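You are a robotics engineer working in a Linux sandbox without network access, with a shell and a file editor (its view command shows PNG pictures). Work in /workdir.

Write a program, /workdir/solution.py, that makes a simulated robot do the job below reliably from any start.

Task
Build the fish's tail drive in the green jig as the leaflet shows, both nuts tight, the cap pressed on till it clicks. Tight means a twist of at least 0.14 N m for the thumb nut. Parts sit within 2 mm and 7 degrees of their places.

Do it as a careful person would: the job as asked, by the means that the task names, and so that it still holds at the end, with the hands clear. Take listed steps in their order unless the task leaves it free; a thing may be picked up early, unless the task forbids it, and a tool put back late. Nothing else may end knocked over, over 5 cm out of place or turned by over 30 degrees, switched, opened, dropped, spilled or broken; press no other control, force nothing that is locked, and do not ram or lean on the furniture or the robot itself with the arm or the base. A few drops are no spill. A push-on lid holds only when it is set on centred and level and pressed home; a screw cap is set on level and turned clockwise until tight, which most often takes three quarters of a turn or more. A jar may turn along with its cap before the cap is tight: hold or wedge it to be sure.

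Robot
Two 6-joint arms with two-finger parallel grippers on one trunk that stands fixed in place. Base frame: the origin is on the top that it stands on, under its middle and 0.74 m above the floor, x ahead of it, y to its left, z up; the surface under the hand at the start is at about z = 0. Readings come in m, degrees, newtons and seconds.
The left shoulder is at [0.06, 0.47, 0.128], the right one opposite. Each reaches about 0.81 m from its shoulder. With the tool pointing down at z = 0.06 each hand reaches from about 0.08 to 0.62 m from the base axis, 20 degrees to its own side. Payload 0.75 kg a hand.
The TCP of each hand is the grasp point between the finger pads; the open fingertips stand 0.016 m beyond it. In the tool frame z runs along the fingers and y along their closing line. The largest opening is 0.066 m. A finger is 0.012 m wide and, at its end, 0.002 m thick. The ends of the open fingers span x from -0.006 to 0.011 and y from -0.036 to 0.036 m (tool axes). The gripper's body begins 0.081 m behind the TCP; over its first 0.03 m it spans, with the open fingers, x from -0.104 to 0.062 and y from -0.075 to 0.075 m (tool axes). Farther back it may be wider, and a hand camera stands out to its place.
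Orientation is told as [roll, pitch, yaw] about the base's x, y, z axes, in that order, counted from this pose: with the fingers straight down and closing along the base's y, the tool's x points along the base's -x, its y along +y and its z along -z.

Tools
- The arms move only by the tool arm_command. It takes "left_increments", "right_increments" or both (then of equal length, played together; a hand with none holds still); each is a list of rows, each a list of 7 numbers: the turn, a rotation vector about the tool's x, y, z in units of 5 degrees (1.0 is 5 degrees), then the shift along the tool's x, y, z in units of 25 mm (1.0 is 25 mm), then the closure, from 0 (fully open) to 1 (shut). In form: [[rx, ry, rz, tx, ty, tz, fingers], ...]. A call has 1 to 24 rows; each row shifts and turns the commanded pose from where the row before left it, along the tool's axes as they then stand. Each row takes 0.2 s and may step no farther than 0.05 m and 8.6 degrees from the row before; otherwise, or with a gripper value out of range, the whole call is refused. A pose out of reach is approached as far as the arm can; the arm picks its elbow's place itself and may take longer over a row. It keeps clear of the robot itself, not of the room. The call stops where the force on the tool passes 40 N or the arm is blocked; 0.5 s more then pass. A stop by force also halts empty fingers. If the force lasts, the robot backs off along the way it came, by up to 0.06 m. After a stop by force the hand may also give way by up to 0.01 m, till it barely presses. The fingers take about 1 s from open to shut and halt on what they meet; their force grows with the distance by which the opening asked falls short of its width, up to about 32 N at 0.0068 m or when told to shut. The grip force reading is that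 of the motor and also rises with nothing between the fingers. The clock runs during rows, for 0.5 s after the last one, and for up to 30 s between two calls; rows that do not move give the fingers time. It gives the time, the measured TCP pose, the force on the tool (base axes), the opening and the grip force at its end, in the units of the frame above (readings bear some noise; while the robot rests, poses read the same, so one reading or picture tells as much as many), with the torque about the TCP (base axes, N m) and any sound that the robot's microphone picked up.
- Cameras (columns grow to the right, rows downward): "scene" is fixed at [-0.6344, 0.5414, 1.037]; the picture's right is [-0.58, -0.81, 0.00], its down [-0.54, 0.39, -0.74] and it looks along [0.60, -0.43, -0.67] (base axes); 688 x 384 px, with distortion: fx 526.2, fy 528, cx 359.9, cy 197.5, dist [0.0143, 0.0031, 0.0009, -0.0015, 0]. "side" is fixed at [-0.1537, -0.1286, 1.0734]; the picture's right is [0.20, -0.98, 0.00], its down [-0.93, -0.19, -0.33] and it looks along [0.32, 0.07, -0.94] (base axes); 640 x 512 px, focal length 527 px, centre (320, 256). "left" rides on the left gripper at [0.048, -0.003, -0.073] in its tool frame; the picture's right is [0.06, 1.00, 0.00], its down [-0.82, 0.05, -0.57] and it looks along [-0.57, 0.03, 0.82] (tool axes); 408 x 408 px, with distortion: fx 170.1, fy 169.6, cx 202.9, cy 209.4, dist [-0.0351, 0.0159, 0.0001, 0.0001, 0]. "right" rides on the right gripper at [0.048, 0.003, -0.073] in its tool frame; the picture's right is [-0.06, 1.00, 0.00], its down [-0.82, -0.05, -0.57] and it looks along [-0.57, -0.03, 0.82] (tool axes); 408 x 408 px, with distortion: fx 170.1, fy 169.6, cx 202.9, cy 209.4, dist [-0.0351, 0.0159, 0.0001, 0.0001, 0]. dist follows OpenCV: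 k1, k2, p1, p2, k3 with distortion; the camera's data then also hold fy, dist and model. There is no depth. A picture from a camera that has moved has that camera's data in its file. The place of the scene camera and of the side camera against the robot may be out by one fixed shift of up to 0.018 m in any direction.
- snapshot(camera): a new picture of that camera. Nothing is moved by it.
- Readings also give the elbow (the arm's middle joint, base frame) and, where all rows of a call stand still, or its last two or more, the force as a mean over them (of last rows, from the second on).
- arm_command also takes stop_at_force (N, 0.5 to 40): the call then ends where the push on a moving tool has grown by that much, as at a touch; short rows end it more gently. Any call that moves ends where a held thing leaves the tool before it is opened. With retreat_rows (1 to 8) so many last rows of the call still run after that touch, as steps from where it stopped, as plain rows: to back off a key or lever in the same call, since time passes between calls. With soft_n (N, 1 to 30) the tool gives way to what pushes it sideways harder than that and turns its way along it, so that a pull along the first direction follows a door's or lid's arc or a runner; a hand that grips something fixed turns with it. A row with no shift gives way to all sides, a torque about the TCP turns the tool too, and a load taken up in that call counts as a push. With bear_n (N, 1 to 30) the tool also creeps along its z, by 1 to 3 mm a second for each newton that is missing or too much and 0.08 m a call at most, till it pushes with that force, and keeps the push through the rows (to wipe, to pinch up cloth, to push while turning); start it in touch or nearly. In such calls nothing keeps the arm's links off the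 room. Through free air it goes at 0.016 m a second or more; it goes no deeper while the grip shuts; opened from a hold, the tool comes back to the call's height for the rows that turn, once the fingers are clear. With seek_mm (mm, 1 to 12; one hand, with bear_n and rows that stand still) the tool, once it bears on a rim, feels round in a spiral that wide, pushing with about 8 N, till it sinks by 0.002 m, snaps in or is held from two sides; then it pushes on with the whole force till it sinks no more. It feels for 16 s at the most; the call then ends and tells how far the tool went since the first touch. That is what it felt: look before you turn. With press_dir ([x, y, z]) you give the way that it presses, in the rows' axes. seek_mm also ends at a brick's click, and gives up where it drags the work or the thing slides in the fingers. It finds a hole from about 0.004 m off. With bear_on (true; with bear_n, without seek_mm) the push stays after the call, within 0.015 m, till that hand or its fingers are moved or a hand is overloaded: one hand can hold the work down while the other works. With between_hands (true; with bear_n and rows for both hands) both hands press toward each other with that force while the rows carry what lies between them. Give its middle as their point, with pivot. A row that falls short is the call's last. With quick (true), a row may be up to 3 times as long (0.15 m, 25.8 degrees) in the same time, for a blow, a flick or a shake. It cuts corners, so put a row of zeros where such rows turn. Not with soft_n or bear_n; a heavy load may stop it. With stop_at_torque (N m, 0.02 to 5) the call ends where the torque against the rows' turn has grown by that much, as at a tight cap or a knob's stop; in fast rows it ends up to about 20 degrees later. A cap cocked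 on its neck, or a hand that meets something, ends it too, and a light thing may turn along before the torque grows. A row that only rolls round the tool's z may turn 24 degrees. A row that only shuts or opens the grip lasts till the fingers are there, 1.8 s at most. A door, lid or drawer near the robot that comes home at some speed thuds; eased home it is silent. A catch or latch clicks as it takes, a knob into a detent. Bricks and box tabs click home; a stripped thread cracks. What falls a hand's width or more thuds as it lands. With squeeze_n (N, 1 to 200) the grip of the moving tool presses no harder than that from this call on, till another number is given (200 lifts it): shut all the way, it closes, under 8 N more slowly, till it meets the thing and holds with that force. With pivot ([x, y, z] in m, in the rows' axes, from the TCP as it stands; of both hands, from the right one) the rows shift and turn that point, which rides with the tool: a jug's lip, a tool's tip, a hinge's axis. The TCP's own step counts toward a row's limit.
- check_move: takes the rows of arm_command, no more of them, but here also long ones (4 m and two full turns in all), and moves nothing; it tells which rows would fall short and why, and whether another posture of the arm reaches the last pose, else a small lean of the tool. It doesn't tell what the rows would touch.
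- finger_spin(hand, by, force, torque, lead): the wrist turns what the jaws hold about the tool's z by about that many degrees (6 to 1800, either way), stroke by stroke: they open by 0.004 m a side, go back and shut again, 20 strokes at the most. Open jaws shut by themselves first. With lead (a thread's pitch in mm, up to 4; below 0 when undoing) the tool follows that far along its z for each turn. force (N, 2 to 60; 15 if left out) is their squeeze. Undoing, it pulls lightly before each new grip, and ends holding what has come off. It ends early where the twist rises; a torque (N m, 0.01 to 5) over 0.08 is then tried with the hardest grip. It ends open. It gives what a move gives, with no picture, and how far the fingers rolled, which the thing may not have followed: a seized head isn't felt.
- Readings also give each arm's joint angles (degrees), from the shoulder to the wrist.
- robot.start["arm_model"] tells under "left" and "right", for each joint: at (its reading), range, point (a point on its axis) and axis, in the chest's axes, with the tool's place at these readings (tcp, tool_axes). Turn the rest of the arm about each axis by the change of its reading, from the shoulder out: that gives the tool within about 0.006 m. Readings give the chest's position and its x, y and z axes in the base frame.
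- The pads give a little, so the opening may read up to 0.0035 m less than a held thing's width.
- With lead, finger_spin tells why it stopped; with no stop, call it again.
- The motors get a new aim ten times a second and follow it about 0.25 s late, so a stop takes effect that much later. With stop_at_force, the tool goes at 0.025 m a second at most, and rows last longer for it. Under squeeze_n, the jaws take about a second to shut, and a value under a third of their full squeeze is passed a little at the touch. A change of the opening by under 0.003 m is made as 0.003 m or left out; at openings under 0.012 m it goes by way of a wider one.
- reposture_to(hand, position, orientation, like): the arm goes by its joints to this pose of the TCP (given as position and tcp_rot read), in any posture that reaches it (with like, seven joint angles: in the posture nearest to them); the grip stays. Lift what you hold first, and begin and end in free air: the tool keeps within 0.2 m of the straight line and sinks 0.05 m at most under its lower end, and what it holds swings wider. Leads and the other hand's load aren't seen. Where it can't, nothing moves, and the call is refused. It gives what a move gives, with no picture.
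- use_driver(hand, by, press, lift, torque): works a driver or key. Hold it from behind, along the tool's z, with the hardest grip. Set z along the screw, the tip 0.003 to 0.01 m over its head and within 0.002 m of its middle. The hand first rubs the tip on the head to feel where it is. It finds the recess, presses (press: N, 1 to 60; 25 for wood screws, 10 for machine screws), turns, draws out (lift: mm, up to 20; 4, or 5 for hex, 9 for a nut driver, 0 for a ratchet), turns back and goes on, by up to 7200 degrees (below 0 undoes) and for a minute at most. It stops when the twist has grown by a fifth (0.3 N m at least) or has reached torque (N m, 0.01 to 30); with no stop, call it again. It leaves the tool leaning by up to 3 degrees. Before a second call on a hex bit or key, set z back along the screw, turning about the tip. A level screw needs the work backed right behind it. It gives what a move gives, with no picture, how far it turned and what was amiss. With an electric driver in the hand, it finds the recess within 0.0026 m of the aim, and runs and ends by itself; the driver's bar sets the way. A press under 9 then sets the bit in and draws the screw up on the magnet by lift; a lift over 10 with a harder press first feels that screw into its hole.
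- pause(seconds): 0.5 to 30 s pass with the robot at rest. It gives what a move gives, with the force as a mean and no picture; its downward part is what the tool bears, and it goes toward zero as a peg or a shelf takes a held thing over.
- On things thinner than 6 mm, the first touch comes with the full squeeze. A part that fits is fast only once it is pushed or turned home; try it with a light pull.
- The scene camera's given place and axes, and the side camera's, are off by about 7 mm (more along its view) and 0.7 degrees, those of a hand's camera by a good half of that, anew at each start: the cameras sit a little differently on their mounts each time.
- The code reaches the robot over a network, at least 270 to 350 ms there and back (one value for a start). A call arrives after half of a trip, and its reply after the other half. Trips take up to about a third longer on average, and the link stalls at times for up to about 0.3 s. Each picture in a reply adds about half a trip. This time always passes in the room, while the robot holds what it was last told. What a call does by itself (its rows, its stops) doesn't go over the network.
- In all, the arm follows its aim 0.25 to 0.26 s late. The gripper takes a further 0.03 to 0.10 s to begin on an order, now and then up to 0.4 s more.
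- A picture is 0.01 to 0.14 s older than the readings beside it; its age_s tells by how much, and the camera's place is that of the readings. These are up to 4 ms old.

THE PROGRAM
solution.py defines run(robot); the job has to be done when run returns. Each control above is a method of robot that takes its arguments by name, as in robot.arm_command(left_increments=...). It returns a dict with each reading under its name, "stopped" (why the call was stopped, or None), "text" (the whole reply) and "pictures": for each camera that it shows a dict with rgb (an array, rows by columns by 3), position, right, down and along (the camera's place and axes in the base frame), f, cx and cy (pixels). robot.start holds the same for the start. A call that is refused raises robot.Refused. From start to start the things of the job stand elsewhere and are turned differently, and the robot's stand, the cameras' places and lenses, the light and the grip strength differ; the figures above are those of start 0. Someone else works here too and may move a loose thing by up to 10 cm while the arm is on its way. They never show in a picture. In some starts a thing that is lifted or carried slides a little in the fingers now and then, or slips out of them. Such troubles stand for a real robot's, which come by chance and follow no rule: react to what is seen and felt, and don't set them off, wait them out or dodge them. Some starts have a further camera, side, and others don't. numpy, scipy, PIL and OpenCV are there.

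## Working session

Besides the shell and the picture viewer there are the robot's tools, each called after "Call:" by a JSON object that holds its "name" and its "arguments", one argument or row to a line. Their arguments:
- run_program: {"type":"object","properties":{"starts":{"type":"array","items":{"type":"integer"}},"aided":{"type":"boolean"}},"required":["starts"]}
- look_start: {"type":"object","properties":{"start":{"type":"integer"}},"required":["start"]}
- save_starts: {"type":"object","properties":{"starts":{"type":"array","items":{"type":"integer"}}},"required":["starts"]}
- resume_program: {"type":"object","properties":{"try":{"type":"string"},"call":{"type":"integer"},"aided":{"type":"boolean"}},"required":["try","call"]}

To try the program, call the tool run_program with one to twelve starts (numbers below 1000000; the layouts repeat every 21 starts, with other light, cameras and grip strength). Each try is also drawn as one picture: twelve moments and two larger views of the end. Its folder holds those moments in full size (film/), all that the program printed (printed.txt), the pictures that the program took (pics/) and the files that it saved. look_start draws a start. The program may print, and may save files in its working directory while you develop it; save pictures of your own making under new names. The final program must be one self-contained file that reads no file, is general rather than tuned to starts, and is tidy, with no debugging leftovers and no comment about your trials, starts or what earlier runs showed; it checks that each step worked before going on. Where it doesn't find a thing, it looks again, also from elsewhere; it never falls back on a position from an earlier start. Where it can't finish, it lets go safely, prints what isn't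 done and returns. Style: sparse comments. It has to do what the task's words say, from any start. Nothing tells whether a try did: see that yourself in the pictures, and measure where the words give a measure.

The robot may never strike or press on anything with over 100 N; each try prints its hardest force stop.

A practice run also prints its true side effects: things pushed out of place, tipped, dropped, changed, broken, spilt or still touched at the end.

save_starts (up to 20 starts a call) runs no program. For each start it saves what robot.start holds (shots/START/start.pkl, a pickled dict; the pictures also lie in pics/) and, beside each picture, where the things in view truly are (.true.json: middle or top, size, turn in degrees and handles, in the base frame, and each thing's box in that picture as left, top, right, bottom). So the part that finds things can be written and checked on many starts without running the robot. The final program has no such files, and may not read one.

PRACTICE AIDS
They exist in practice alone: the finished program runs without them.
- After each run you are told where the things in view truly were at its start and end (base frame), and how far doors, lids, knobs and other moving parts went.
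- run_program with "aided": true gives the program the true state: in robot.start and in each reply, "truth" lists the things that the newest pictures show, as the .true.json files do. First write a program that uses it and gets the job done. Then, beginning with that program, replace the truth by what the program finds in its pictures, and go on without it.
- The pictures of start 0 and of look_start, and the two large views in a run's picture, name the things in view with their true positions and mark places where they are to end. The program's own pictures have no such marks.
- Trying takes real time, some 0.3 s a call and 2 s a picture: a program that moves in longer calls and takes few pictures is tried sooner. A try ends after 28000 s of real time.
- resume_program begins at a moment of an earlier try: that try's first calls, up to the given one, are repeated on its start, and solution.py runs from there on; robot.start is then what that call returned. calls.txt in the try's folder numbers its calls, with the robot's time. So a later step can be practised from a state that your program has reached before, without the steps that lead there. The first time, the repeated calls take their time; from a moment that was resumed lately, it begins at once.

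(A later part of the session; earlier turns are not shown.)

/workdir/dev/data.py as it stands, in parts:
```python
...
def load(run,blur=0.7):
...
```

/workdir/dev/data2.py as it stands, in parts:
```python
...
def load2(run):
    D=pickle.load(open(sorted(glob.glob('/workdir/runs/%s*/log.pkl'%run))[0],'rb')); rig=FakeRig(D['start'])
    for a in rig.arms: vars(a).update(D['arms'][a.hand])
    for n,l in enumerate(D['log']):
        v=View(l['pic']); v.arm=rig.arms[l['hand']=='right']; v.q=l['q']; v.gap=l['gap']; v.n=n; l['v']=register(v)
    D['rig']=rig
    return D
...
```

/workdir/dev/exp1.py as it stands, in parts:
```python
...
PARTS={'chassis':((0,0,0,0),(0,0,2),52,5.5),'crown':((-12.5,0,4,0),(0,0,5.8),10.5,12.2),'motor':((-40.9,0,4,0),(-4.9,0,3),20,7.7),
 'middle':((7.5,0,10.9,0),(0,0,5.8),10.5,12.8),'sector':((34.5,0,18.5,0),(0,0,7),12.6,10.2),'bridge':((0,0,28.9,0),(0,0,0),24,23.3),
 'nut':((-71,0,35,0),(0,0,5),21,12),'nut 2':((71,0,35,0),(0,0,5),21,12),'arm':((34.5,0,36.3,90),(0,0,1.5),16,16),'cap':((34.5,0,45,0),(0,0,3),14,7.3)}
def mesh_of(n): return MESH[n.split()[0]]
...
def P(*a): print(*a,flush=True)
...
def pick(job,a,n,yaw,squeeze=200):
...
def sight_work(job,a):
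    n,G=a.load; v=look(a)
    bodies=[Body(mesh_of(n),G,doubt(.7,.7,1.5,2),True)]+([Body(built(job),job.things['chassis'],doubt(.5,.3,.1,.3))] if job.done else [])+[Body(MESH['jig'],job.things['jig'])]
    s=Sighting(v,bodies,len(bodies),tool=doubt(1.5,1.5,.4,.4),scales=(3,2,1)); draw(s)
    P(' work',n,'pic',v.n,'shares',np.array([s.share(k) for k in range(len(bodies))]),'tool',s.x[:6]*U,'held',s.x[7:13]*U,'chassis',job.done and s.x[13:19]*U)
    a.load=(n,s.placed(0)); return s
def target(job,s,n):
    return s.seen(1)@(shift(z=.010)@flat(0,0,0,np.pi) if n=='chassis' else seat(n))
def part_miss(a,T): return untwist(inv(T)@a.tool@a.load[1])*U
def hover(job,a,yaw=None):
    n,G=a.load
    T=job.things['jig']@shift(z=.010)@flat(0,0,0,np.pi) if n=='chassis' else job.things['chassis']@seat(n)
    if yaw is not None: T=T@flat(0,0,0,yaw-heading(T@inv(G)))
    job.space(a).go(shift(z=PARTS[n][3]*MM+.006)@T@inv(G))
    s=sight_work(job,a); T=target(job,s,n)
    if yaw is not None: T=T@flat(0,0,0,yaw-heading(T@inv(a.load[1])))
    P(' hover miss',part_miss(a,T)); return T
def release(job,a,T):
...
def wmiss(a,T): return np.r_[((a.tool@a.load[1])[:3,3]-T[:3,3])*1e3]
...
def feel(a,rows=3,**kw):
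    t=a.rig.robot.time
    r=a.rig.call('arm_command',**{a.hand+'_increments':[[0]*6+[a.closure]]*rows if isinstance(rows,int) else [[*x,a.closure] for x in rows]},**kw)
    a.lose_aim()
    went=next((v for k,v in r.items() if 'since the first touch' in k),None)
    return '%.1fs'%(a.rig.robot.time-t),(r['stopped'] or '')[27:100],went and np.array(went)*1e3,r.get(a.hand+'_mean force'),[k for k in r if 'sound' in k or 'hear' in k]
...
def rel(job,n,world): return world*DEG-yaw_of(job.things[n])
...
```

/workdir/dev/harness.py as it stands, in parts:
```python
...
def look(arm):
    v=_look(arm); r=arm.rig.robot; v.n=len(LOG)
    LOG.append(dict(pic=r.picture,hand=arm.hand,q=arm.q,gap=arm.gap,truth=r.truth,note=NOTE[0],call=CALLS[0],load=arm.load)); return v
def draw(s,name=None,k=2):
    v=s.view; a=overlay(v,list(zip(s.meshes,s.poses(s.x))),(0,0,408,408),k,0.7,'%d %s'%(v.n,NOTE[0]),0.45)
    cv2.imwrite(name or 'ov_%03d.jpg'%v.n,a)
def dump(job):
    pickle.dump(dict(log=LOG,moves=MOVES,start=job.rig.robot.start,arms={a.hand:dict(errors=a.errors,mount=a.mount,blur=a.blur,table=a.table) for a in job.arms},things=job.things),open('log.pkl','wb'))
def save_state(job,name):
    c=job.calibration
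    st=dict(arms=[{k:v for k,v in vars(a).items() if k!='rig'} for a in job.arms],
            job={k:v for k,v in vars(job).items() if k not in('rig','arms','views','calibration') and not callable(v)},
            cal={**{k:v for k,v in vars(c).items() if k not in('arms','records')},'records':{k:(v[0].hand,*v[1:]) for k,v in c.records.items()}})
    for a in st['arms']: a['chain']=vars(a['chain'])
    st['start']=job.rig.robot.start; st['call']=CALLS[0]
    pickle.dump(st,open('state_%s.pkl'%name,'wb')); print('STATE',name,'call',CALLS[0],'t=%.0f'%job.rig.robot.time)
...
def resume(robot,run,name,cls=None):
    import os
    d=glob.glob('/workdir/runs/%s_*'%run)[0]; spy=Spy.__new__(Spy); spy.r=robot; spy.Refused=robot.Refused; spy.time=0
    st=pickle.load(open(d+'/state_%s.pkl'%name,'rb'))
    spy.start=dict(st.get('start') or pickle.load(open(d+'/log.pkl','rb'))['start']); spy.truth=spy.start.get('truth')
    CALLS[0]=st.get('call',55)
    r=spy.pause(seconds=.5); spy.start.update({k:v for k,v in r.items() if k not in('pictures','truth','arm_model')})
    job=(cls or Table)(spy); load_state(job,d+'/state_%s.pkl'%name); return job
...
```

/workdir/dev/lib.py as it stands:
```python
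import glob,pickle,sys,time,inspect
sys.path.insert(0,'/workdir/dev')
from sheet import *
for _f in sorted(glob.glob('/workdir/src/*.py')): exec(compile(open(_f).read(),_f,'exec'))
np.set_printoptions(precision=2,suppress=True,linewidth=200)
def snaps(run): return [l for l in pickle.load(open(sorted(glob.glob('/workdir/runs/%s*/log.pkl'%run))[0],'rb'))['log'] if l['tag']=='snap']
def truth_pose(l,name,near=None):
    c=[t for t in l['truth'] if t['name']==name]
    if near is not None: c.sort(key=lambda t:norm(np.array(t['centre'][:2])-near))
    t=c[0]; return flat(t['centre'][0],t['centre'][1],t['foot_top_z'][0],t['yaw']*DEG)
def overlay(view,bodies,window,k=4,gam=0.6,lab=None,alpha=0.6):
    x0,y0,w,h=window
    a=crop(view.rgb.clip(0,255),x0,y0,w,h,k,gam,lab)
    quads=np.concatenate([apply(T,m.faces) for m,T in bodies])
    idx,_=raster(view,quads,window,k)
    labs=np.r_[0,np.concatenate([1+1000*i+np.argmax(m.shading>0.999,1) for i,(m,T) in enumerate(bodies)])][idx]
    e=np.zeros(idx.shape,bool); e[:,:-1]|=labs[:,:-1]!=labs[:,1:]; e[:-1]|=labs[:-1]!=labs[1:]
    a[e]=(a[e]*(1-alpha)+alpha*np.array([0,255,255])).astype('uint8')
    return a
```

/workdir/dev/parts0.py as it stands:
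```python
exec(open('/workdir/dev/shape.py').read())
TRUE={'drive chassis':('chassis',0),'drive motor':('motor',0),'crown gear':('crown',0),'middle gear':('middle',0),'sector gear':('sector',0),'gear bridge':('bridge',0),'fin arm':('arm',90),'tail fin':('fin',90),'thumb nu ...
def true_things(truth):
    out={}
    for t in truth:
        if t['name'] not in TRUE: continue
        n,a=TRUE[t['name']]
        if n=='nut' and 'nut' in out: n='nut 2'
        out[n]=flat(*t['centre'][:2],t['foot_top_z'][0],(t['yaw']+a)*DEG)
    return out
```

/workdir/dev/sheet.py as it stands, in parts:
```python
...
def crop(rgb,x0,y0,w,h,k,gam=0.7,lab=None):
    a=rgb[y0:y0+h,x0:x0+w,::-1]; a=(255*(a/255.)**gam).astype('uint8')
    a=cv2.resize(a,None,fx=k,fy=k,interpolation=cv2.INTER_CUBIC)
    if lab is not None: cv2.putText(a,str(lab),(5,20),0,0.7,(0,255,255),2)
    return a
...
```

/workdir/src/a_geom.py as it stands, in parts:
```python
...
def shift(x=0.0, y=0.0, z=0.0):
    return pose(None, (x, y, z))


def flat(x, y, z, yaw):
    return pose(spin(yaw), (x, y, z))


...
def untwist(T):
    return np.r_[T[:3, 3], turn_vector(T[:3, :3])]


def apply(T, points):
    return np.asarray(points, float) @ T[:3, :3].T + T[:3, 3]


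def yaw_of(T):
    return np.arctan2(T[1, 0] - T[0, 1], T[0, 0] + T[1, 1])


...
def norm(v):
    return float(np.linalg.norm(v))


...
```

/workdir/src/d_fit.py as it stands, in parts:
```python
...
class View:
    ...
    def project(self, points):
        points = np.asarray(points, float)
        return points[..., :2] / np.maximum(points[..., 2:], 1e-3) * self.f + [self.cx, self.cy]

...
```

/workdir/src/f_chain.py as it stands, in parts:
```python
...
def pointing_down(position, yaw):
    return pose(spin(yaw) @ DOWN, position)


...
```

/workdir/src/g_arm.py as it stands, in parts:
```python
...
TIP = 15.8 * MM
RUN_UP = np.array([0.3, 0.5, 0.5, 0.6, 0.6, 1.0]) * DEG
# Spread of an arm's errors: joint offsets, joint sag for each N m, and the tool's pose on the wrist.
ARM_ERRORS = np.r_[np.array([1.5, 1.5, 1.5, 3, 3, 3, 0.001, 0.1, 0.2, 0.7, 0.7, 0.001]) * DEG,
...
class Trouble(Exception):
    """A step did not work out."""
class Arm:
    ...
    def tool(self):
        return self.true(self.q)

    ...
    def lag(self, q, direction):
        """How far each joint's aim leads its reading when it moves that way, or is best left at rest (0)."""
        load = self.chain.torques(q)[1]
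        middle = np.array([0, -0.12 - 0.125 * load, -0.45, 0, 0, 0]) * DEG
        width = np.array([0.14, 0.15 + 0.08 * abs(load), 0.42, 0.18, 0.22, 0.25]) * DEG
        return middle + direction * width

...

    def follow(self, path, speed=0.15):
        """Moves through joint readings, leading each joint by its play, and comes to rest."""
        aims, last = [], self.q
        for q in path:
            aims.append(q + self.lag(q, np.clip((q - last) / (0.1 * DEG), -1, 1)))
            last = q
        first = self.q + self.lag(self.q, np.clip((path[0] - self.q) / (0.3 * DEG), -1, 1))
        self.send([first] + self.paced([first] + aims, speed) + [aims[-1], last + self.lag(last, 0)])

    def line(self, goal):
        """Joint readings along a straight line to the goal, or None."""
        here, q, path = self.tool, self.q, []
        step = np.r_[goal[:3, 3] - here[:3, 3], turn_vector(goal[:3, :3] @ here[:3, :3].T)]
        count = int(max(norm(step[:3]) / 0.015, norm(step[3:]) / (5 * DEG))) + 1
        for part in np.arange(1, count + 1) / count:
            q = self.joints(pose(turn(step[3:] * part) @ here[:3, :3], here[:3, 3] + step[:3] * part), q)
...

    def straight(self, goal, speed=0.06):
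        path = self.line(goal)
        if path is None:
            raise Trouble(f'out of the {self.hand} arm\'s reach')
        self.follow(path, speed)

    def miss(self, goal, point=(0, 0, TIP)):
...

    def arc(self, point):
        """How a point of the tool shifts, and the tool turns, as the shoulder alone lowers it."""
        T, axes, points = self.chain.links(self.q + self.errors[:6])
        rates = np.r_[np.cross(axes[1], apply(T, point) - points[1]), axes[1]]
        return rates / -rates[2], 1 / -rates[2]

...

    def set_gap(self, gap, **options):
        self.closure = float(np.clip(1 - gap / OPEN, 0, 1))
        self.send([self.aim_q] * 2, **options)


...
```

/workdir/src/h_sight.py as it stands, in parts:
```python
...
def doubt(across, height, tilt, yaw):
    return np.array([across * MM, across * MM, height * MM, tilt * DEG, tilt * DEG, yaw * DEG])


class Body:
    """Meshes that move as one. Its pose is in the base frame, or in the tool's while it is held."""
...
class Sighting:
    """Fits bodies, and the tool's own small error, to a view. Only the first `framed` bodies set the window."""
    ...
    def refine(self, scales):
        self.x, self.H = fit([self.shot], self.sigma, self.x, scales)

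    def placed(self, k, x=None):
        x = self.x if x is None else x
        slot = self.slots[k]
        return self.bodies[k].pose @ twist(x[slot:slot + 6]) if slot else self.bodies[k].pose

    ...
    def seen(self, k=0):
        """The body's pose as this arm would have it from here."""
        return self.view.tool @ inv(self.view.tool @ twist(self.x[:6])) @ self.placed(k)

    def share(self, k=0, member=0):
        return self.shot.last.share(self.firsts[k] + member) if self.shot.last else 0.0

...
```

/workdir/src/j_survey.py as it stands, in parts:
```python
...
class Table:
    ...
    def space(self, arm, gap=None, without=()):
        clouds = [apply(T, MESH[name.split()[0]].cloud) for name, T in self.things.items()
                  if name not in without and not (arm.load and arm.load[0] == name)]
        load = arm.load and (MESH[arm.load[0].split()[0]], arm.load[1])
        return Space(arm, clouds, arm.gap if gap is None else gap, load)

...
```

Call:
{"name": "resume_program", "arguments": {
  "try": "023_start46",
  "call": 106,
  "aided": true
}}

```text
start 46: the program ran to its end; ended at 461 s after 87 calls; force stops 0; side effects: none; picture: runs/029_start46/film.png
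truly, at the start (base frame, m): drive chassis middle [0.125, 0.258, 0.024], turned -125.0 degrees; drive motor middle [0.349, 0.408, 0.008], turned 70.0 degrees; crown gear middle [0.225, 0.255, 0.008], turned 63.0 degrees; middle gear middle [0.216, 0.433, 0.008], turned 66.0 degrees; sector gear middle [0.338, 0.046, 0.017], turned -20.0 degrees; gear bridge middle [0.03, -0.198, 0.015], turned -123.0 degrees; fin arm middle [0.247, -0.109, 0.011], turned 71.0 degrees; tail fin middle [0.19, -0.265, 0.095], turned 29.0 degrees; thumb nut middle [0.254, 0.013, 0.008], turned -12.0 degrees; thumb nut middle [0.33, -0.194, 0.008], turned -132.0 degrees; shaft cap middle [0.068, -0.343, 0.007], turned 45.0 degrees; leaflet middle [0.494, 0.081, 0.133], turned -95.0 degrees; fin stand middle [0.19, -0.265, 0.012], turned -61.0 degrees; bridge rest middle [0.029, -0.2, 0.006], turned -123.0 degrees
truly, at the end (base frame, m): drive chassis middle [0.165, 0.051, 0.034], turned -90.0 degrees; drive motor middle [0.349, 0.408, 0.008], turned 70.0 degrees; crown gear middle [0.165, 0.063, 0.022], turned 32.0 degrees; middle gear middle [0.216, 0.433, 0.008], turned 66.0 degrees; sector gear middle [0.338, 0.046, 0.017], turned -20.0 degrees; gear bridge middle [0.03, -0.198, 0.015], turned -123.0 degrees; fin arm middle [0.247, -0.109, 0.011], turned 71.0 degrees; tail fin middle [0.19, -0.265, 0.095], turned 29.0 degrees; thumb nut middle [0.254, 0.013, 0.008], turned -12.0 degrees; thumb nut middle [0.33, -0.194, 0.008], turned -132.0 degrees; shaft cap middle [0.068, -0.343, 0.007], turned 45.0 degrees; leaflet middle [0.494, 0.081, 0.133], turned -95.0 degrees; bridge rest middle [0.029, -0.2, 0.006], turned -123.0 degrees; fin stand middle [0.19, -0.265, 0.012],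 turned -61.0 degrees
6 [ 0.15  0.37  0.   -0.05 -0.09  0.01] z -2.1 ->0.9 [ 0.3  -0.67  0.   -0.03 -0.18  0.2 ]
2 [-0.06  0.29  0.    0.03  0.01 -0.2 ] z -2.4 ->0.6 [-0.43  0.92  0.    0.14  0.09 -0.11]
3 [-0.27 -0.16  0.    0.29 -0.03 -0.18] z -1.7 ->1.5 [-0.34 -0.22  0.    0.08 -0.04 -0.18]
3 [-0.06 -0.2   0.    0.    0.08 -0.32] z -2.3 ->1.8 [ 0.5  -0.69  0.   -0.17 -0.12 -0.31]
6 [-0.14  0.22  0.    0.01 -0.03  0.24] z -0.7 ->-0.1 [-0.04 -0.14  0.   -0.03 -0.09  0.14]
5 [ 0.03 -0.09  0.    0.09  0.03  0.05] z -1.8 ->1.9 [ 0.47 -1.1   0.   -0.11 -0.11  0.03]
1 [ 0.13 -0.2   0.   -0.04  0.06 -0.12] z -2.0 ->1.2 [ 0.04  0.1   0.    0.02  0.05 -0.03]
5 [-0.18 -0.05  0.    0.    0.04 -0.11] z -1.9 ->2.2 [-0.08  0.12  0.    0.02 -0.02 -0.02]
9 [-0.03  0.7   0.    0.24  0.02  0.28] z -1.6 ->1.0 [-0.1   0.49  0.    0.08  0.02  0.39]
3 [ 0.12 -0.02  0.   -0.06 -0.01  0.14] z -1.2 ->-0.8 [ 0.12 -0.    0.   -0.11 -0.04  0.14]
4 [ 0.12  0.31  0.    0.12 -0.04  0.15] z -1.7 ->-0.0 [0.07 0.53 0.   0.12 0.05 0.15]
2 [-0.09 -0.03  0.    0.16 -0.05  0.03] z -1.4 ->0.8 [ 0.29 -0.48  0.    0.02 -0.11  0.04]
```

```bash
cd /workdir; python - <<'E'
p='src/g_arm.py'; s=open(p).read()
a=s.index("    def arc(self, point):"); b=s.index("    def set_gap(")
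s=s[:a]+s[b:]
s=s.replace("RUN_UP = np.array([0.3, 0.5, 0.5, 0.6, 0.6, 1.0]) * DEG\n","")
s=s.replace('''    def follow(self, path, speed=0.15):
''','''    def follow(self, path, speed=0.15, free=True):
''')
s=s.replace('''[aims[-1], last + self.lag(last, 0)])
''','''[aims[-1], last + self.lag(last, 0)])
        # The aim wanders a little with every call; in free air the readings tell where to.
        drift = self.read[:3, 3] - self.chain.tool(last)[:3, 3]
        if free and norm(drift) < 4 * MM:
            q = self.chain.refine(shift(*drift / 2) @ self.aim, self.aim_q)
            if q is not None:
                self.aim_q, self.aim = q, self.chain.tool(q)
''')
s=s.replace("def straight(self, goal, speed=0.06):","def straight(self, goal, speed=0.06, free=True):").replace("        self.follow(path, speed)\n","        self.follow(path, speed, free)\n")
open(p,'w').write(s)
E
cat >> dev/exp1.py <<'E'
PARTS['sector']=((34.5,0,18.5,0),(0,0,19),8,10.2)
def insert(job,a,T,pecks=3,bear=3,seek=3):
    n,G=a.load; e=PARTS[n][3]
    for k in range(pecks):
        g=T@inv(a.load[1])
        for j in range(3):
            a.straight(shift(z=(e+2.5)*MM)@g,.03); m=wmiss(a,T); P('  above',m,part_miss(a,T)[3:])
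            if norm(m[:2])<.7: break
            a.straight(shift(z=(e+7)*MM)@g)
        a.straight(shift(z=(e-3.5)*MM)@g,.02,False); m=wmiss(a,T); P('  entry',m,a.force)
        if m[2]<e-1.8:
            a.straight(shift(z=-1.5*MM)@g,.03,False); P('  down ',wmiss(a,T),a.force); break
        if k==pecks-1:
            P('  seek',feel(a,bear_n=bear,seek_mm=seek),wmiss(a,T)); break
        a.straight(shift(z=(e+7)*MM)@g); s=sight_work(job,a); T2=target(job,s,n); T=T2@flat(0,0,0,(yaw_of(T)-yaw_of(T2))*(n in ROUND))
    return wmiss(a,T)[2]<2
ROUND=('crown','middle','nut','nut 2','cap')
def place(job,a,yaw=None,**kw):
    n=a.load[0]; T=hover(job,a,yaw); ok=insert(job,a,T,**kw); P(' in',ok)
    if not ok: raise Trouble('not in')
    release(job,a,T); save_state(job,n.replace(' ',''))
E
cat > solution.py <<'E'
exec(open('/workdir/dev/harness.py').read()); exec(open('/workdir/dev/exp1.py').read())
def run(robot):
    job=resume(robot,'023','crown'); L,R=job.arms; a=L
    try:
        pick(job,L,'motor',0); place(job,L)
        pick(job,L,'middle',rel(job,'middle',0)); place(job,L,-90*DEG)
        pick(job,L,'sector',0); place(job,L)
        pick(job,R,'bridge',np.pi); place(job,R)
    finally: dump(job)
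E
```

```text
(no output)
```

Call:
{"name": "resume_program", "arguments": {
  "try": "023_start46",
  "call": 106,
  "aided": true
}}

```text
start 46: the program crashed; ended at 427 s after 76 calls; force stops 0; side effects: td rocker is still touched; picture: runs/030_start46/film.png
truly, at the start (base frame, m): drive chassis middle [0.125, 0.258, 0.024], turned -125.0 degrees; drive motor middle [0.349, 0.408, 0.008], turned 70.0 degrees; crown gear middle [0.225, 0.255, 0.008], turned 63.0 degrees; middle gear middle [0.216, 0.433, 0.008], turned 66.0 degrees; sector gear middle [0.338, 0.046, 0.017], turned -20.0 degrees; gear bridge middle [0.03, -0.198, 0.015], turned -123.0 degrees; fin arm middle [0.247, -0.109, 0.011], turned 71.0 degrees; tail fin middle [0.19, -0.265, 0.095], turned 29.0 degrees; thumb nut middle [0.254, 0.013, 0.008], turned -12.0 degrees; thumb nut middle [0.33, -0.194, 0.008], turned -132.0 degrees; shaft cap middle [0.068, -0.343, 0.007], turned 45.0 degrees; leaflet middle [0.494, 0.081, 0.133], turned -95.0 degrees; fin stand middle [0.19, -0.265, 0.012], turned -61.0 degrees; bridge rest middle [0.029, -0.2, 0.006], turned -123.0 degrees
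truly, at the end (base frame, m): drive chassis middle [0.166, 0.05, 0.034], turned -90.0 degrees; drive motor middle [0.166, 0.091, 0.022], turned -90.0 degrees; crown gear middle [0.166, 0.062, 0.022], turned 32.0 degrees; middle gear middle [0.165, 0.042, 0.03], turned -24.0 degrees; sector gear middle [0.166, 0.017, 0.046], turned -90.0 degrees; gear bridge middle [0.03, -0.198, 0.015], turned -123.0 degrees; fin arm middle [0.247, -0.109, 0.011], turned 71.0 degrees; tail fin middle [0.19, -0.265, 0.095], turned 29.0 degrees; thumb nut middle [0.254, 0.013, 0.008], turned -12.0 degrees; thumb nut middle [0.33, -0.194, 0.008], turned -132.0 degrees; shaft cap middle [0.068, -0.343, 0.007], turned 45.0 degrees; bridge rest middle [0.029, -0.2, 0.006], turned -123.0 degrees; fin stand middle [0.19, -0.265, 0.012], turned -61.0 degrees; leaflet middle [0.494, 0.081, 0.133], turned -95.0 degrees
re 0.63 off [ 0.6   0.65  0.51  1.4  -1.56 -0.1 ]
   truth [0.166, 0.091, 0.022] -90.0 0 [0.014, 0.029]
STATE motor call 138 t=328
 loose middle pic 5 share 0.80 moved [ 0.59 -0.42 -1.83 -0.22 -0.13  3.67]
 at grasp, miss [-0.02  0.13  0.24  0.07  0.05  0.17]
 loose middle pic 6 share 0.73 moved [ 0.03 -0.04 -0.18 -0.08  0.04  0.09]
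 miss [0.03 0.14 0.06 0.07 0.05 0.26]
 closed gap 7.9 force 33.3 tool moved [-0.3  -0.32 -0.1  -0.18  0.11 -0.19]
 held middle pic 7 share 0.73 change [ 0.16 -0.35 -0.49  0.36  0.13 -0.13] sd [0.08 0.11 0.32 0.75 0.65 0.22] gap 7.9 0.3162416385592351 in tool [ 3.3   0.03 22.12] tilt 0.4
 work middle pic 8 shares [0.23 0.63 0.76] tool [ 0.23 -0.64 -1.29 -0.37  0.03 -0.1 ] held [ 0.15 -0.2  -0.24 -0.65  0.04 -0.53] chassis [-0.2  -0.17  0.26 -0.04  0.09 -0.16]
 hover miss [ 0.18 -0.74 19.59 -0.62 -0.42 -0.24]
  above [-0.23 -0.06 15.87] [-0.2  -0.08 -0.03]
  entry [-0.3   0.19  8.08] [-0.6  3.  -2.9]
  down  [-0.27  0.25 -0.81] [-0.1 -0.9 -0.6]
 in True
 placed middle pic 9 share 0.48 off [-0.07 -0.11  0.07 -0.29 -0.89 69.84]
   truth [0.165, 0.043, 0.03] -24.0 0 [0.022, 0.037]
STATE middle call 161 t=378
 loose sector pic 10 share 0.74 moved [ 1.8   0.31 -0.72  0.01 -0.02 -0.49]
 at grasp, miss [-0.06  0.45 -0.45 -0.01 -0.01  0.07]
 loose sector pic 11 share 0.79 moved [ 0.15  0.01 -0.85 -0.2  -0.05 -0.28]
 miss [ 0.08  0.38 -1.3  -0.01 -0.01 -0.21]
 closed gap 6.7 force 33.3 tool moved [-0.   0.  -0.2  0.  -0.   0. ]
 held sector pic 12 share 0.76 change [ 0.06 -0.15 -0.18 -0.32  0.25 -0.68] sd [0.12 0.13 0.51 0.34 0.47 0.35] gap 6.7 0.4330180410258482 in tool [ 3.4  -0.15 36.48] tilt 0.5
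 work sector pic 13 shares [0.47 0.68 0.74] tool [ 0.47 -0.63 -1.27 -0.49 -0.25 -0.12] held [-0.29  0.09  0.5  -0.14  0.3   0.26] chassis [-0.45 -0.21 -0.47 -0.02 -0.07 -0.06]
 hover miss [ 0.02 -0.61 18.85  0.2   0.25  0.31]
  above [-0.78 -0.68 13.78] [ 0.02  0.06 -0.36]
  above [ 0.42  0.43 12.68] [ 0.02  0.06 -0.06]
  entry [0.43 0.37 6.89] [ 0.1 -4.1 -0.6]
  down  [ 0.5  -0.31  3.62] [-1.8  6.7  1.7]
 in False
Traceback (most recent call last):
  File "solution.py", line 7, in run
    pick(job,L,'sector',0); place(job,L)
                            ~~~~~^^^^^^^
  File "<string>", line 129, in place
<run_path>.Trouble: not in
```

```bash
cd /workdir; cat runs/030*/printed.txt
```

```text
 loose motor pic 0 share 0.40 moved [-0.7   0.31 -0.29  0.    0.02  0.56]
 at grasp, miss [-0.32  0.5  -0.73 -0.1   0.15  0.13]
 loose motor pic 1 share 0.33 moved [ 0.07 -0.23 -0.6   0.05  0.    0.01]
 miss [-0.08  0.49 -1.33 -0.1   0.15  0.14]
 closed gap 18.5 force 32.8 tool moved [-0.56  0.09 -0.02 -0.01  0.22 -0.  ]
 held motor pic 2 share 0.49 change [ 0.29 -0.27 -0.55 -2.58  0.53  0.24] sd [0.2  0.23 0.34 1.29 0.51 0.28] gap 18.5 0.09082368373405315 in tool [-2.1  -0.27 20.7 ] tilt 2.5
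 work motor pic 3 shares [0.61 0.75 0.68] tool [-0.26 -0.23 -1.53 -0.23  0.09 -0.02] held [-0.03 -0.01  0.25  1.25 -0.01 -0.18] chassis [-0.54 -0.05 -0.28  0.04 -0.01 -0.07]
 hover miss [ 0.27 -0.36 15.61  1.53  0.08  0.29]
  above [-1.49  0.63  9.97] [-0.09  0.09 -0.34]
  above [ 0.06 -0.71 10.78] [ 0.   -0.01 -0.25]
  above [-0.66  0.99 10.69] [-0.1  -0.01 -0.14]
  entry [-0.    0.68  3.88] [ 0.6 -1.5 -1.7]
  down  [ 0.27 -0.64  1.55] [-0.3 -1.5  3.9]
 in True
 placed motor pic 4 share 0.63 off [ 0.6   0.65  0.51  1.4  -1.56 -0.1 ]
   truth [0.166, 0.091, 0.022] -90.0 0 [0.014, 0.029]
STATE motor call 138 t=328
 loose middle pic 5 share 0.80 moved [ 0.59 -0.42 -1.83 -0.22 -0.13  3.67]
 at grasp, miss [-0.02  0.13  0.24  0.07  0.05  0.17]
 loose middle pic 6 share 0.73 moved [ 0.03 -0.04 -0.18 -0.08  0.04  0.09]
 miss [0.03 0.14 0.06 0.07 0.05 0.26]
 closed gap 7.9 force 33.3 tool moved [-0.3  -0.32 -0.1  -0.18  0.11 -0.19]
 held middle pic 7 share 0.73 change [ 0.16 -0.35 -0.49  0.36  0.13 -0.13] sd [0.08 0.11 0.32 0.75 0.65 0.22] gap 7.9 0.3162416385592351 in tool [ 3.3   0.03 22.12] tilt 0.4
 work middle pic 8 shares [0.23 0.63 0.76] tool [ 0.23 -0.64 -1.29 -0.37  0.03 -0.1 ] held [ 0.15 -0.2  -0.24 -0.65  0.04 -0.53] chassis [-0.2  -0.17  0.26 -0.04  0.09 -0.16]
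 hover miss [ 0.18 -0.74 19.59 -0.62 -0.42 -0.24]
  above [-0.23 -0.06 15.87] [-0.2  -0.08 -0.03]
  entry [-0.3   0.19  8.08] [-0.6  3.  -2.9]
  down  [-0.27  0.25 -0.81] [-0.1 -0.9 -0.6]
 in True
 placed middle pic 9 share 0.48 off [-0.07 -0.11  0.07 -0.29 -0.89 69.84]
   truth [0.165, 0.043, 0.03] -24.0 0 [0.022, 0.037]
STATE middle call 161 t=378
 loose sector pic 10 share 0.74 moved [ 1.8   0.31 -0.72  0.01 -0.02 -0.49]
 at grasp, miss [-0.06  0.45 -0.45 -0.01 -0.01  0.07]
 loose sector pic 11 share 0.79 moved [ 0.15  0.01 -0.85 -0.2  -0.05 -0.28]
 miss [ 0.08  0.38 -1.3  -0.01 -0.01 -0.21]
 closed gap 6.7 force 33.3 tool moved [-0.   0.  -0.2  0.  -0.   0. ]
 held sector pic 12 share 0.76 change [ 0.06 -0.15 -0.18 -0.32  0.25 -0.68] sd [0.12 0.13 0.51 0.34 0.47 0.35] gap 6.7 0.4330180410258482 in tool [ 3.4  -0.15 36.48] tilt 0.5
 work sector pic 13 shares [0.47 0.68 0.74] tool [ 0.47 -0.63 -1.27 -0.49 -0.25 -0.12] held [-0.29  0.09  0.5  -0.14  0.3   0.26] chassis [-0.45 -0.21 -0.47 -0.02 -0.07 -0.06]
 hover miss [ 0.02 -0.61 18.85  0.2   0.25  0.31]
  above [-0.78 -0.68 13.78] [ 0.02  0.06 -0.36]
  above [ 0.42  0.43 12.68] [ 0.02  0.06 -0.06]
  entry [0.43 0.37 6.89] [ 0.1 -4.1 -0.6]
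  down  [ 0.5  -0.31  3.62] [-1.8  6.7  1.7]
 in False
Traceback (most recent call last):
  File "solution.py", line 7, in run
    pick(job,L,'sector',0); place(job,L)
                            ~~~~~^^^^^^^
  File "<string>", line 129, in place
<run_path>.Trouble: not in
```

```bash
cd /workdir; tail -5 runs/030_start46/calls.txt; cat > solution.py <<'E'
exec(open('/workdir/dev/harness.py').read()); exec(open('/workdir/dev/exp1.py').read())
def run(robot):
    job=resume(robot,'030','middle'); L,R=job.arms; a=L
    try:
        pick(job,L,'sector',0); T=hover(job,a); insert(job,a,T)
        s=sight_work(job,a); P(untwist(inv(s.seen(1))@s.view.tool@s.placed(0))*U)
        release(job,a,T); save_state(job,'sector')
        for yaw,z in ((-90,.11),(0,.1),(-160,.1)):
            job.space(a).go(pointing_down(job.things['sector'][:3,3]*[1,1,0]+[0,0,z],yaw*DEG)@shift(.01,0,0))
            v=look(a); C=job.things['chassis']
            B=[Body(mesh_of(n),job.things[n],doubt(1,2,1,2)) for n in job.done]+[Body(MESH['jig'],job.things['jig'])]
            s=Sighting(v,B,6,tool=doubt(1.5,1.5,.4,.4),scales=(3,2,1,1)); draw(s)
            for k,n in enumerate(job.done): P(n,untwist(inv(s.placed(0) if k else job.things['jig'])@s.placed(k))*U,'%.2f'%s.share(k))
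    finally: dump(job)
E
```

```text
178 416.4 s arm_command
179 418.7 s arm_command
180 421.2 s arm_command
181 423.9 s arm_command
182 426.4 s arm_command
```

Call:
{"name": "resume_program", "arguments": {
  "try": "030_start46",
  "call": 161,
  "aided": true
}}

```text
start 46: the program ran to its end; ended at 484 s after 47 calls; force stops 0; side effects: none; picture: runs/031_start46/film.png
truly, at the start (base frame, m): drive chassis middle [0.125, 0.258, 0.024], turned -125.0 degrees; drive motor middle [0.349, 0.408, 0.008], turned 70.0 degrees; crown gear middle [0.225, 0.255, 0.008], turned 63.0 degrees; middle gear middle [0.216, 0.433, 0.008], turned 66.0 degrees; sector gear middle [0.338, 0.046, 0.017], turned -20.0 degrees; gear bridge middle [0.03, -0.198, 0.015], turned -123.0 degrees; fin arm middle [0.247, -0.109, 0.011], turned 71.0 degrees; tail fin middle [0.19, -0.265, 0.095], turned 29.0 degrees; thumb nut middle [0.254, 0.013, 0.008], turned -12.0 degrees; thumb nut middle [0.33, -0.194, 0.008], turned -132.0 degrees; shaft cap middle [0.068, -0.343, 0.007], turned 45.0 degrees; leaflet middle [0.494, 0.081, 0.133], turned -95.0 degrees; fin stand middle [0.19, -0.265, 0.012], turned -61.0 degrees; bridge rest middle [0.029, -0.2, 0.006], turned -123.0 degrees
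truly, at the end (base frame, m): drive chassis middle [0.166, 0.049, 0.034], turned -90.0 degrees; drive motor middle [0.166, 0.09, 0.022], turned -90.0 degrees; crown gear middle [0.166, 0.062, 0.022], turned 32.0 degrees; middle gear middle [0.166, 0.042, 0.03], turned -24.0 degrees; sector gear middle [0.166, 0.017, 0.046], turned -89.0 degrees; gear bridge middle [0.03, -0.198, 0.015], turned -123.0 degrees; fin arm middle [0.247, -0.109, 0.011], turned 71.0 degrees; tail fin middle [0.19, -0.265, 0.095], turned 29.0 degrees; thumb nut middle [0.254, 0.013, 0.008], turned -12.0 degrees; thumb nut middle [0.33, -0.194, 0.008], turned -132.0 degrees; shaft cap middle [0.068, -0.343, 0.007], turned 45.0 degrees; bridge rest middle [0.029, -0.2, 0.006], turned -123.0 degrees; fin stand middle [0.19, -0.265, 0.012], turned -61.0 degrees; leaflet middle [0.494, 0.081, 0.133], turned -95.0 degrees
share 0.76 change [ 0.06 -0.03  0.03  0.07 -0.43 -0.51] sd [0.13 0.13 0.53 0.31 0.5  0.35] gap 6.7 0.40093567884168335 in tool [ 2.99 -0.04 36.02] tilt 0.6
 work sector pic 3 shares [0.48 0.68 0.71] tool [ 0.49 -0.65 -1.28 -0.37 -0.16 -0.05] held [-0.42 -0.1   0.54 -0.75  0.85 -0.27] chassis [-0.56 -0.2  -0.28 -0.06 -0.06 -0.09]
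 hover miss [-2.02  0.23 19.87 -0.25  0.91  0.06]
  above [-0.61 -1.05 14.33] [ 0.   -0.2  -0.21]
  above [ 0.9   0.32 13.13] [ 0.01 -0.1  -0.01]
  above [ 0.7  -0.38 13.52] [ 0.01 -0.1  -0.11]
  entry [ 0.54 -1.25 11.14] [-0.7  5.5  0.3]
 work sector pic 4 shares [0.46 0.68 0.75] tool [ 0.05 -0.92 -1.12 -0.55 -0.32 -0.03] held [-0.29  0.03  0.34 -0.13  0.3   0.23] chassis [ 0.86 -0.08 -0.51 -0.03 -0.05 -0.04]
  above [ 0.09 -0.65 13.04] [ 0.02 -0.16 -0.05]
  entry [ 0.76 -2.44 11.86] [ 0.  -1.3  3.3]
 work sector pic 5 shares [0.4  0.66 0.75] tool [ 0.14 -0.74 -1.09 -0.52 -0.24 -0.06] held [-0.85 -0.21  0.35 -0.34  1.77 -0.02] chassis [ 0.8  -0.06 -0.47 -0.03 -0.06 -0.07]
  above [-0.31 -1.03 11.92] [-0.04 -0.11 -0.16]
  above [-0.25 -0.25 13.72] [ 0.07 -0.12 -0.36]
  entry [ 0.33 -1.26 11.55] [ 0.5 -0.6  3.4]
  seek ('5.9s', '): it sank and bears again, or is held from two sides; the commanded pose', array([ 0. ,  1. , -9.1]), [0.2, -1.11, 6.04], []) [ 0.48 -0.27  2.08]
 work sector pic 6 shares [0.37 0.61 0.72] tool [ 0.3  -0.75 -1.51 -0.51 -0.3   0.  ] held [-1.18 -0.11  0.31 -0.27  2.62 -0.02] chassis [ 0.72 -0.01 -0.32 -0.01 -0.06 -0.01]
[33.41  0.1  21.12 -0.07  1.72  0.07]
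 placed sector pic 7 share 0.48 off [-1.39 -0.14  3.02 -0.01  1.37 -0.3 ]
   truth [0.166, 0.017, 0.046] -89.0 0 [0.029, 0.063]
STATE sector call 200 t=465
chassis [  -0.49   -0.45    9.83    0.28   -0.33 -179.9 ] 0.80
crown [-12.21   0.07   4.75  -0.82  -0.35 126.59] 0.79
motor [-40.52   0.52   5.37   0.23  -0.17  -0.02] 0.76
middle [ 7.01  0.01 12.61  0.08 -0.35 70.05] 0.61
sector [32.54 -0.07 23.36 -0.57  0.51 -0.02] 0.59
chassis [  -0.25   -0.86   10.06    0.08   -0.76 -179.95] 0.69
crown [-11.72  -0.3    4.58  -0.09  -0.66 126.3 ] 0.85
motor [-39.53  -0.28   6.65   0.48   0.17   0.48] 0.61
middle [ 7.4  -0.06 11.18 -0.04 -0.36 68.5 ] 0.71
sector [34.61 -0.83 21.36 -0.42  0.18 -0.22] 0.72
chassis [ -0.33  -0.24   9.92  -0.04   0.3  179.97] 0.85
crown [-12.     0.55   4.62  -0.22   0.72 126.39] 0.74
motor [-39.91   1.08   5.23   0.54  -0.68   0.32] 0.87
middle [ 7.49  0.51 12.32  0.08 -0.61 69.49] 0.72
sector [34.25  1.24 21.21  0.25  0.41 -0.52] 0.66
```

```bash
cd /workdir; cat > dev/an5.py <<'E'
exec(open('/workdir/dev/data2.py').read())
D=load2('031'); L=D['log']; ims=[]
for n in (0,2,8,9,10):
    v=L[n]['v']; T=D['things']['sector']
    if n<3:
        c=np.array([204,222.]); 
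    else: c=v.project(apply(inv(v.pose),T[:3,3]+[0,0,.012]))
    ims.append(crop(v.rgb.clip(0,255),int(c[0]-50),int(c[1]-50),100,100,4,0.6,str(n)))
cv2.imwrite('v/a.jpg',np.vstack([np.hstack(ims[:3]),np.hstack(ims[3:]+[ims[0]*0])]))
for t in L[-1]['truth']: print(t)
E
python dev/an5.py
```

```text
{'name': 'drive chassis', 'centre': [0.166, 0.049, 0.034], 'size': [0.16, 0.052, 0.047], 'yaw': -90.0, 'tilt': 0, 'foot_top_z': [0.01, 0.057]}
{'name': 'drive motor', 'centre': [0.166, 0.09, 0.022], 'size': [0.039, 0.02, 0.015], 'yaw': -90.0, 'tilt': 0, 'foot_top_z': [0.014, 0.029]}
{'name': 'crown gear', 'centre': [0.166, 0.062, 0.022], 'size': [0.023, 0.023, 0.016], 'yaw': 32.0, 'tilt': 0, 'foot_top_z': [0.014, 0.03]}
{'name': 'middle gear', 'centre': [0.166, 0.042, 0.03], 'size': [0.027, 0.027, 0.015], 'yaw': -24.0, 'tilt': 0, 'foot_top_z': [0.022, 0.037]}
{'name': 'sector gear', 'centre': [0.166, 0.017, 0.046], 'size': [0.038, 0.025, 0.034], 'yaw': -89.0, 'tilt': 0, 'foot_top_z': [0.029, 0.063]}
{'name': 'gear bridge', 'centre': [0.03, -0.198, 0.015], 'size': [0.16, 0.024, 0.006], 'yaw': -123.0, 'tilt': 0, 'foot_top_z': [0.012, 0.018]}
{'name': 'fin arm', 'centre': [0.247, -0.109, 0.011], 'size': [0.016, 0.09, 0.022], 'yaw': 71.0, 'tilt': 0, 'foot_top_z': [0.0, 0.022]}
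{'name': 'tail fin', 'centre': [0.19, -0.265, 0.095], 'size': [0.012, 0.2, 0.165], 'yaw': 29.0, 'tilt': 0, 'foot_top_z': [0.012, 0.177]}
{'name': 'thumb nut', 'centre': [0.254, 0.013, 0.008], 'size': [0.019, 0.019, 0.016], 'yaw': -12.0, 'tilt': 0, 'foot_top_z': [0.0, 0.016]}
{'name': 'thumb nut', 'centre': [0.33, -0.194, 0.008], 'size': [0.019, 0.019, 0.016], 'yaw': -132.0, 'tilt': 0, 'foot_top_z': [0.0, 0.016]}
{'name': 'shaft cap', 'centre': [0.068, -0.343, 0.007], 'size': [0.014, 0.014, 0.013], 'yaw': 45.0, 'tilt': 0, 'foot_top_z': [0.0, 0.013]}
{'name': 'bridge rest', 'centre': [0.029, -0.2, 0.006], 'size': [0.115, 0.05, 0.012], 'yaw': -123.0, 'tilt': 0, 'foot_top_z': [0.0, 0.012]}
{'name': 'fin stand', 'centre': [0.19, -0.265, 0.012], 'size': [0.11, 0.06, 0.024], 'yaw': -61.0, 'tilt': 0, 'foot_top_z': [0.0, 0.024]}
{'name': 'leaflet', 'centre': [0.494, 0.081, 0.133], 'size': [0.42, 0.193, 0.265], 'yaw': -95.0, 'tilt': 0, 'foot_top_z': [0.0, 0.265]}
```

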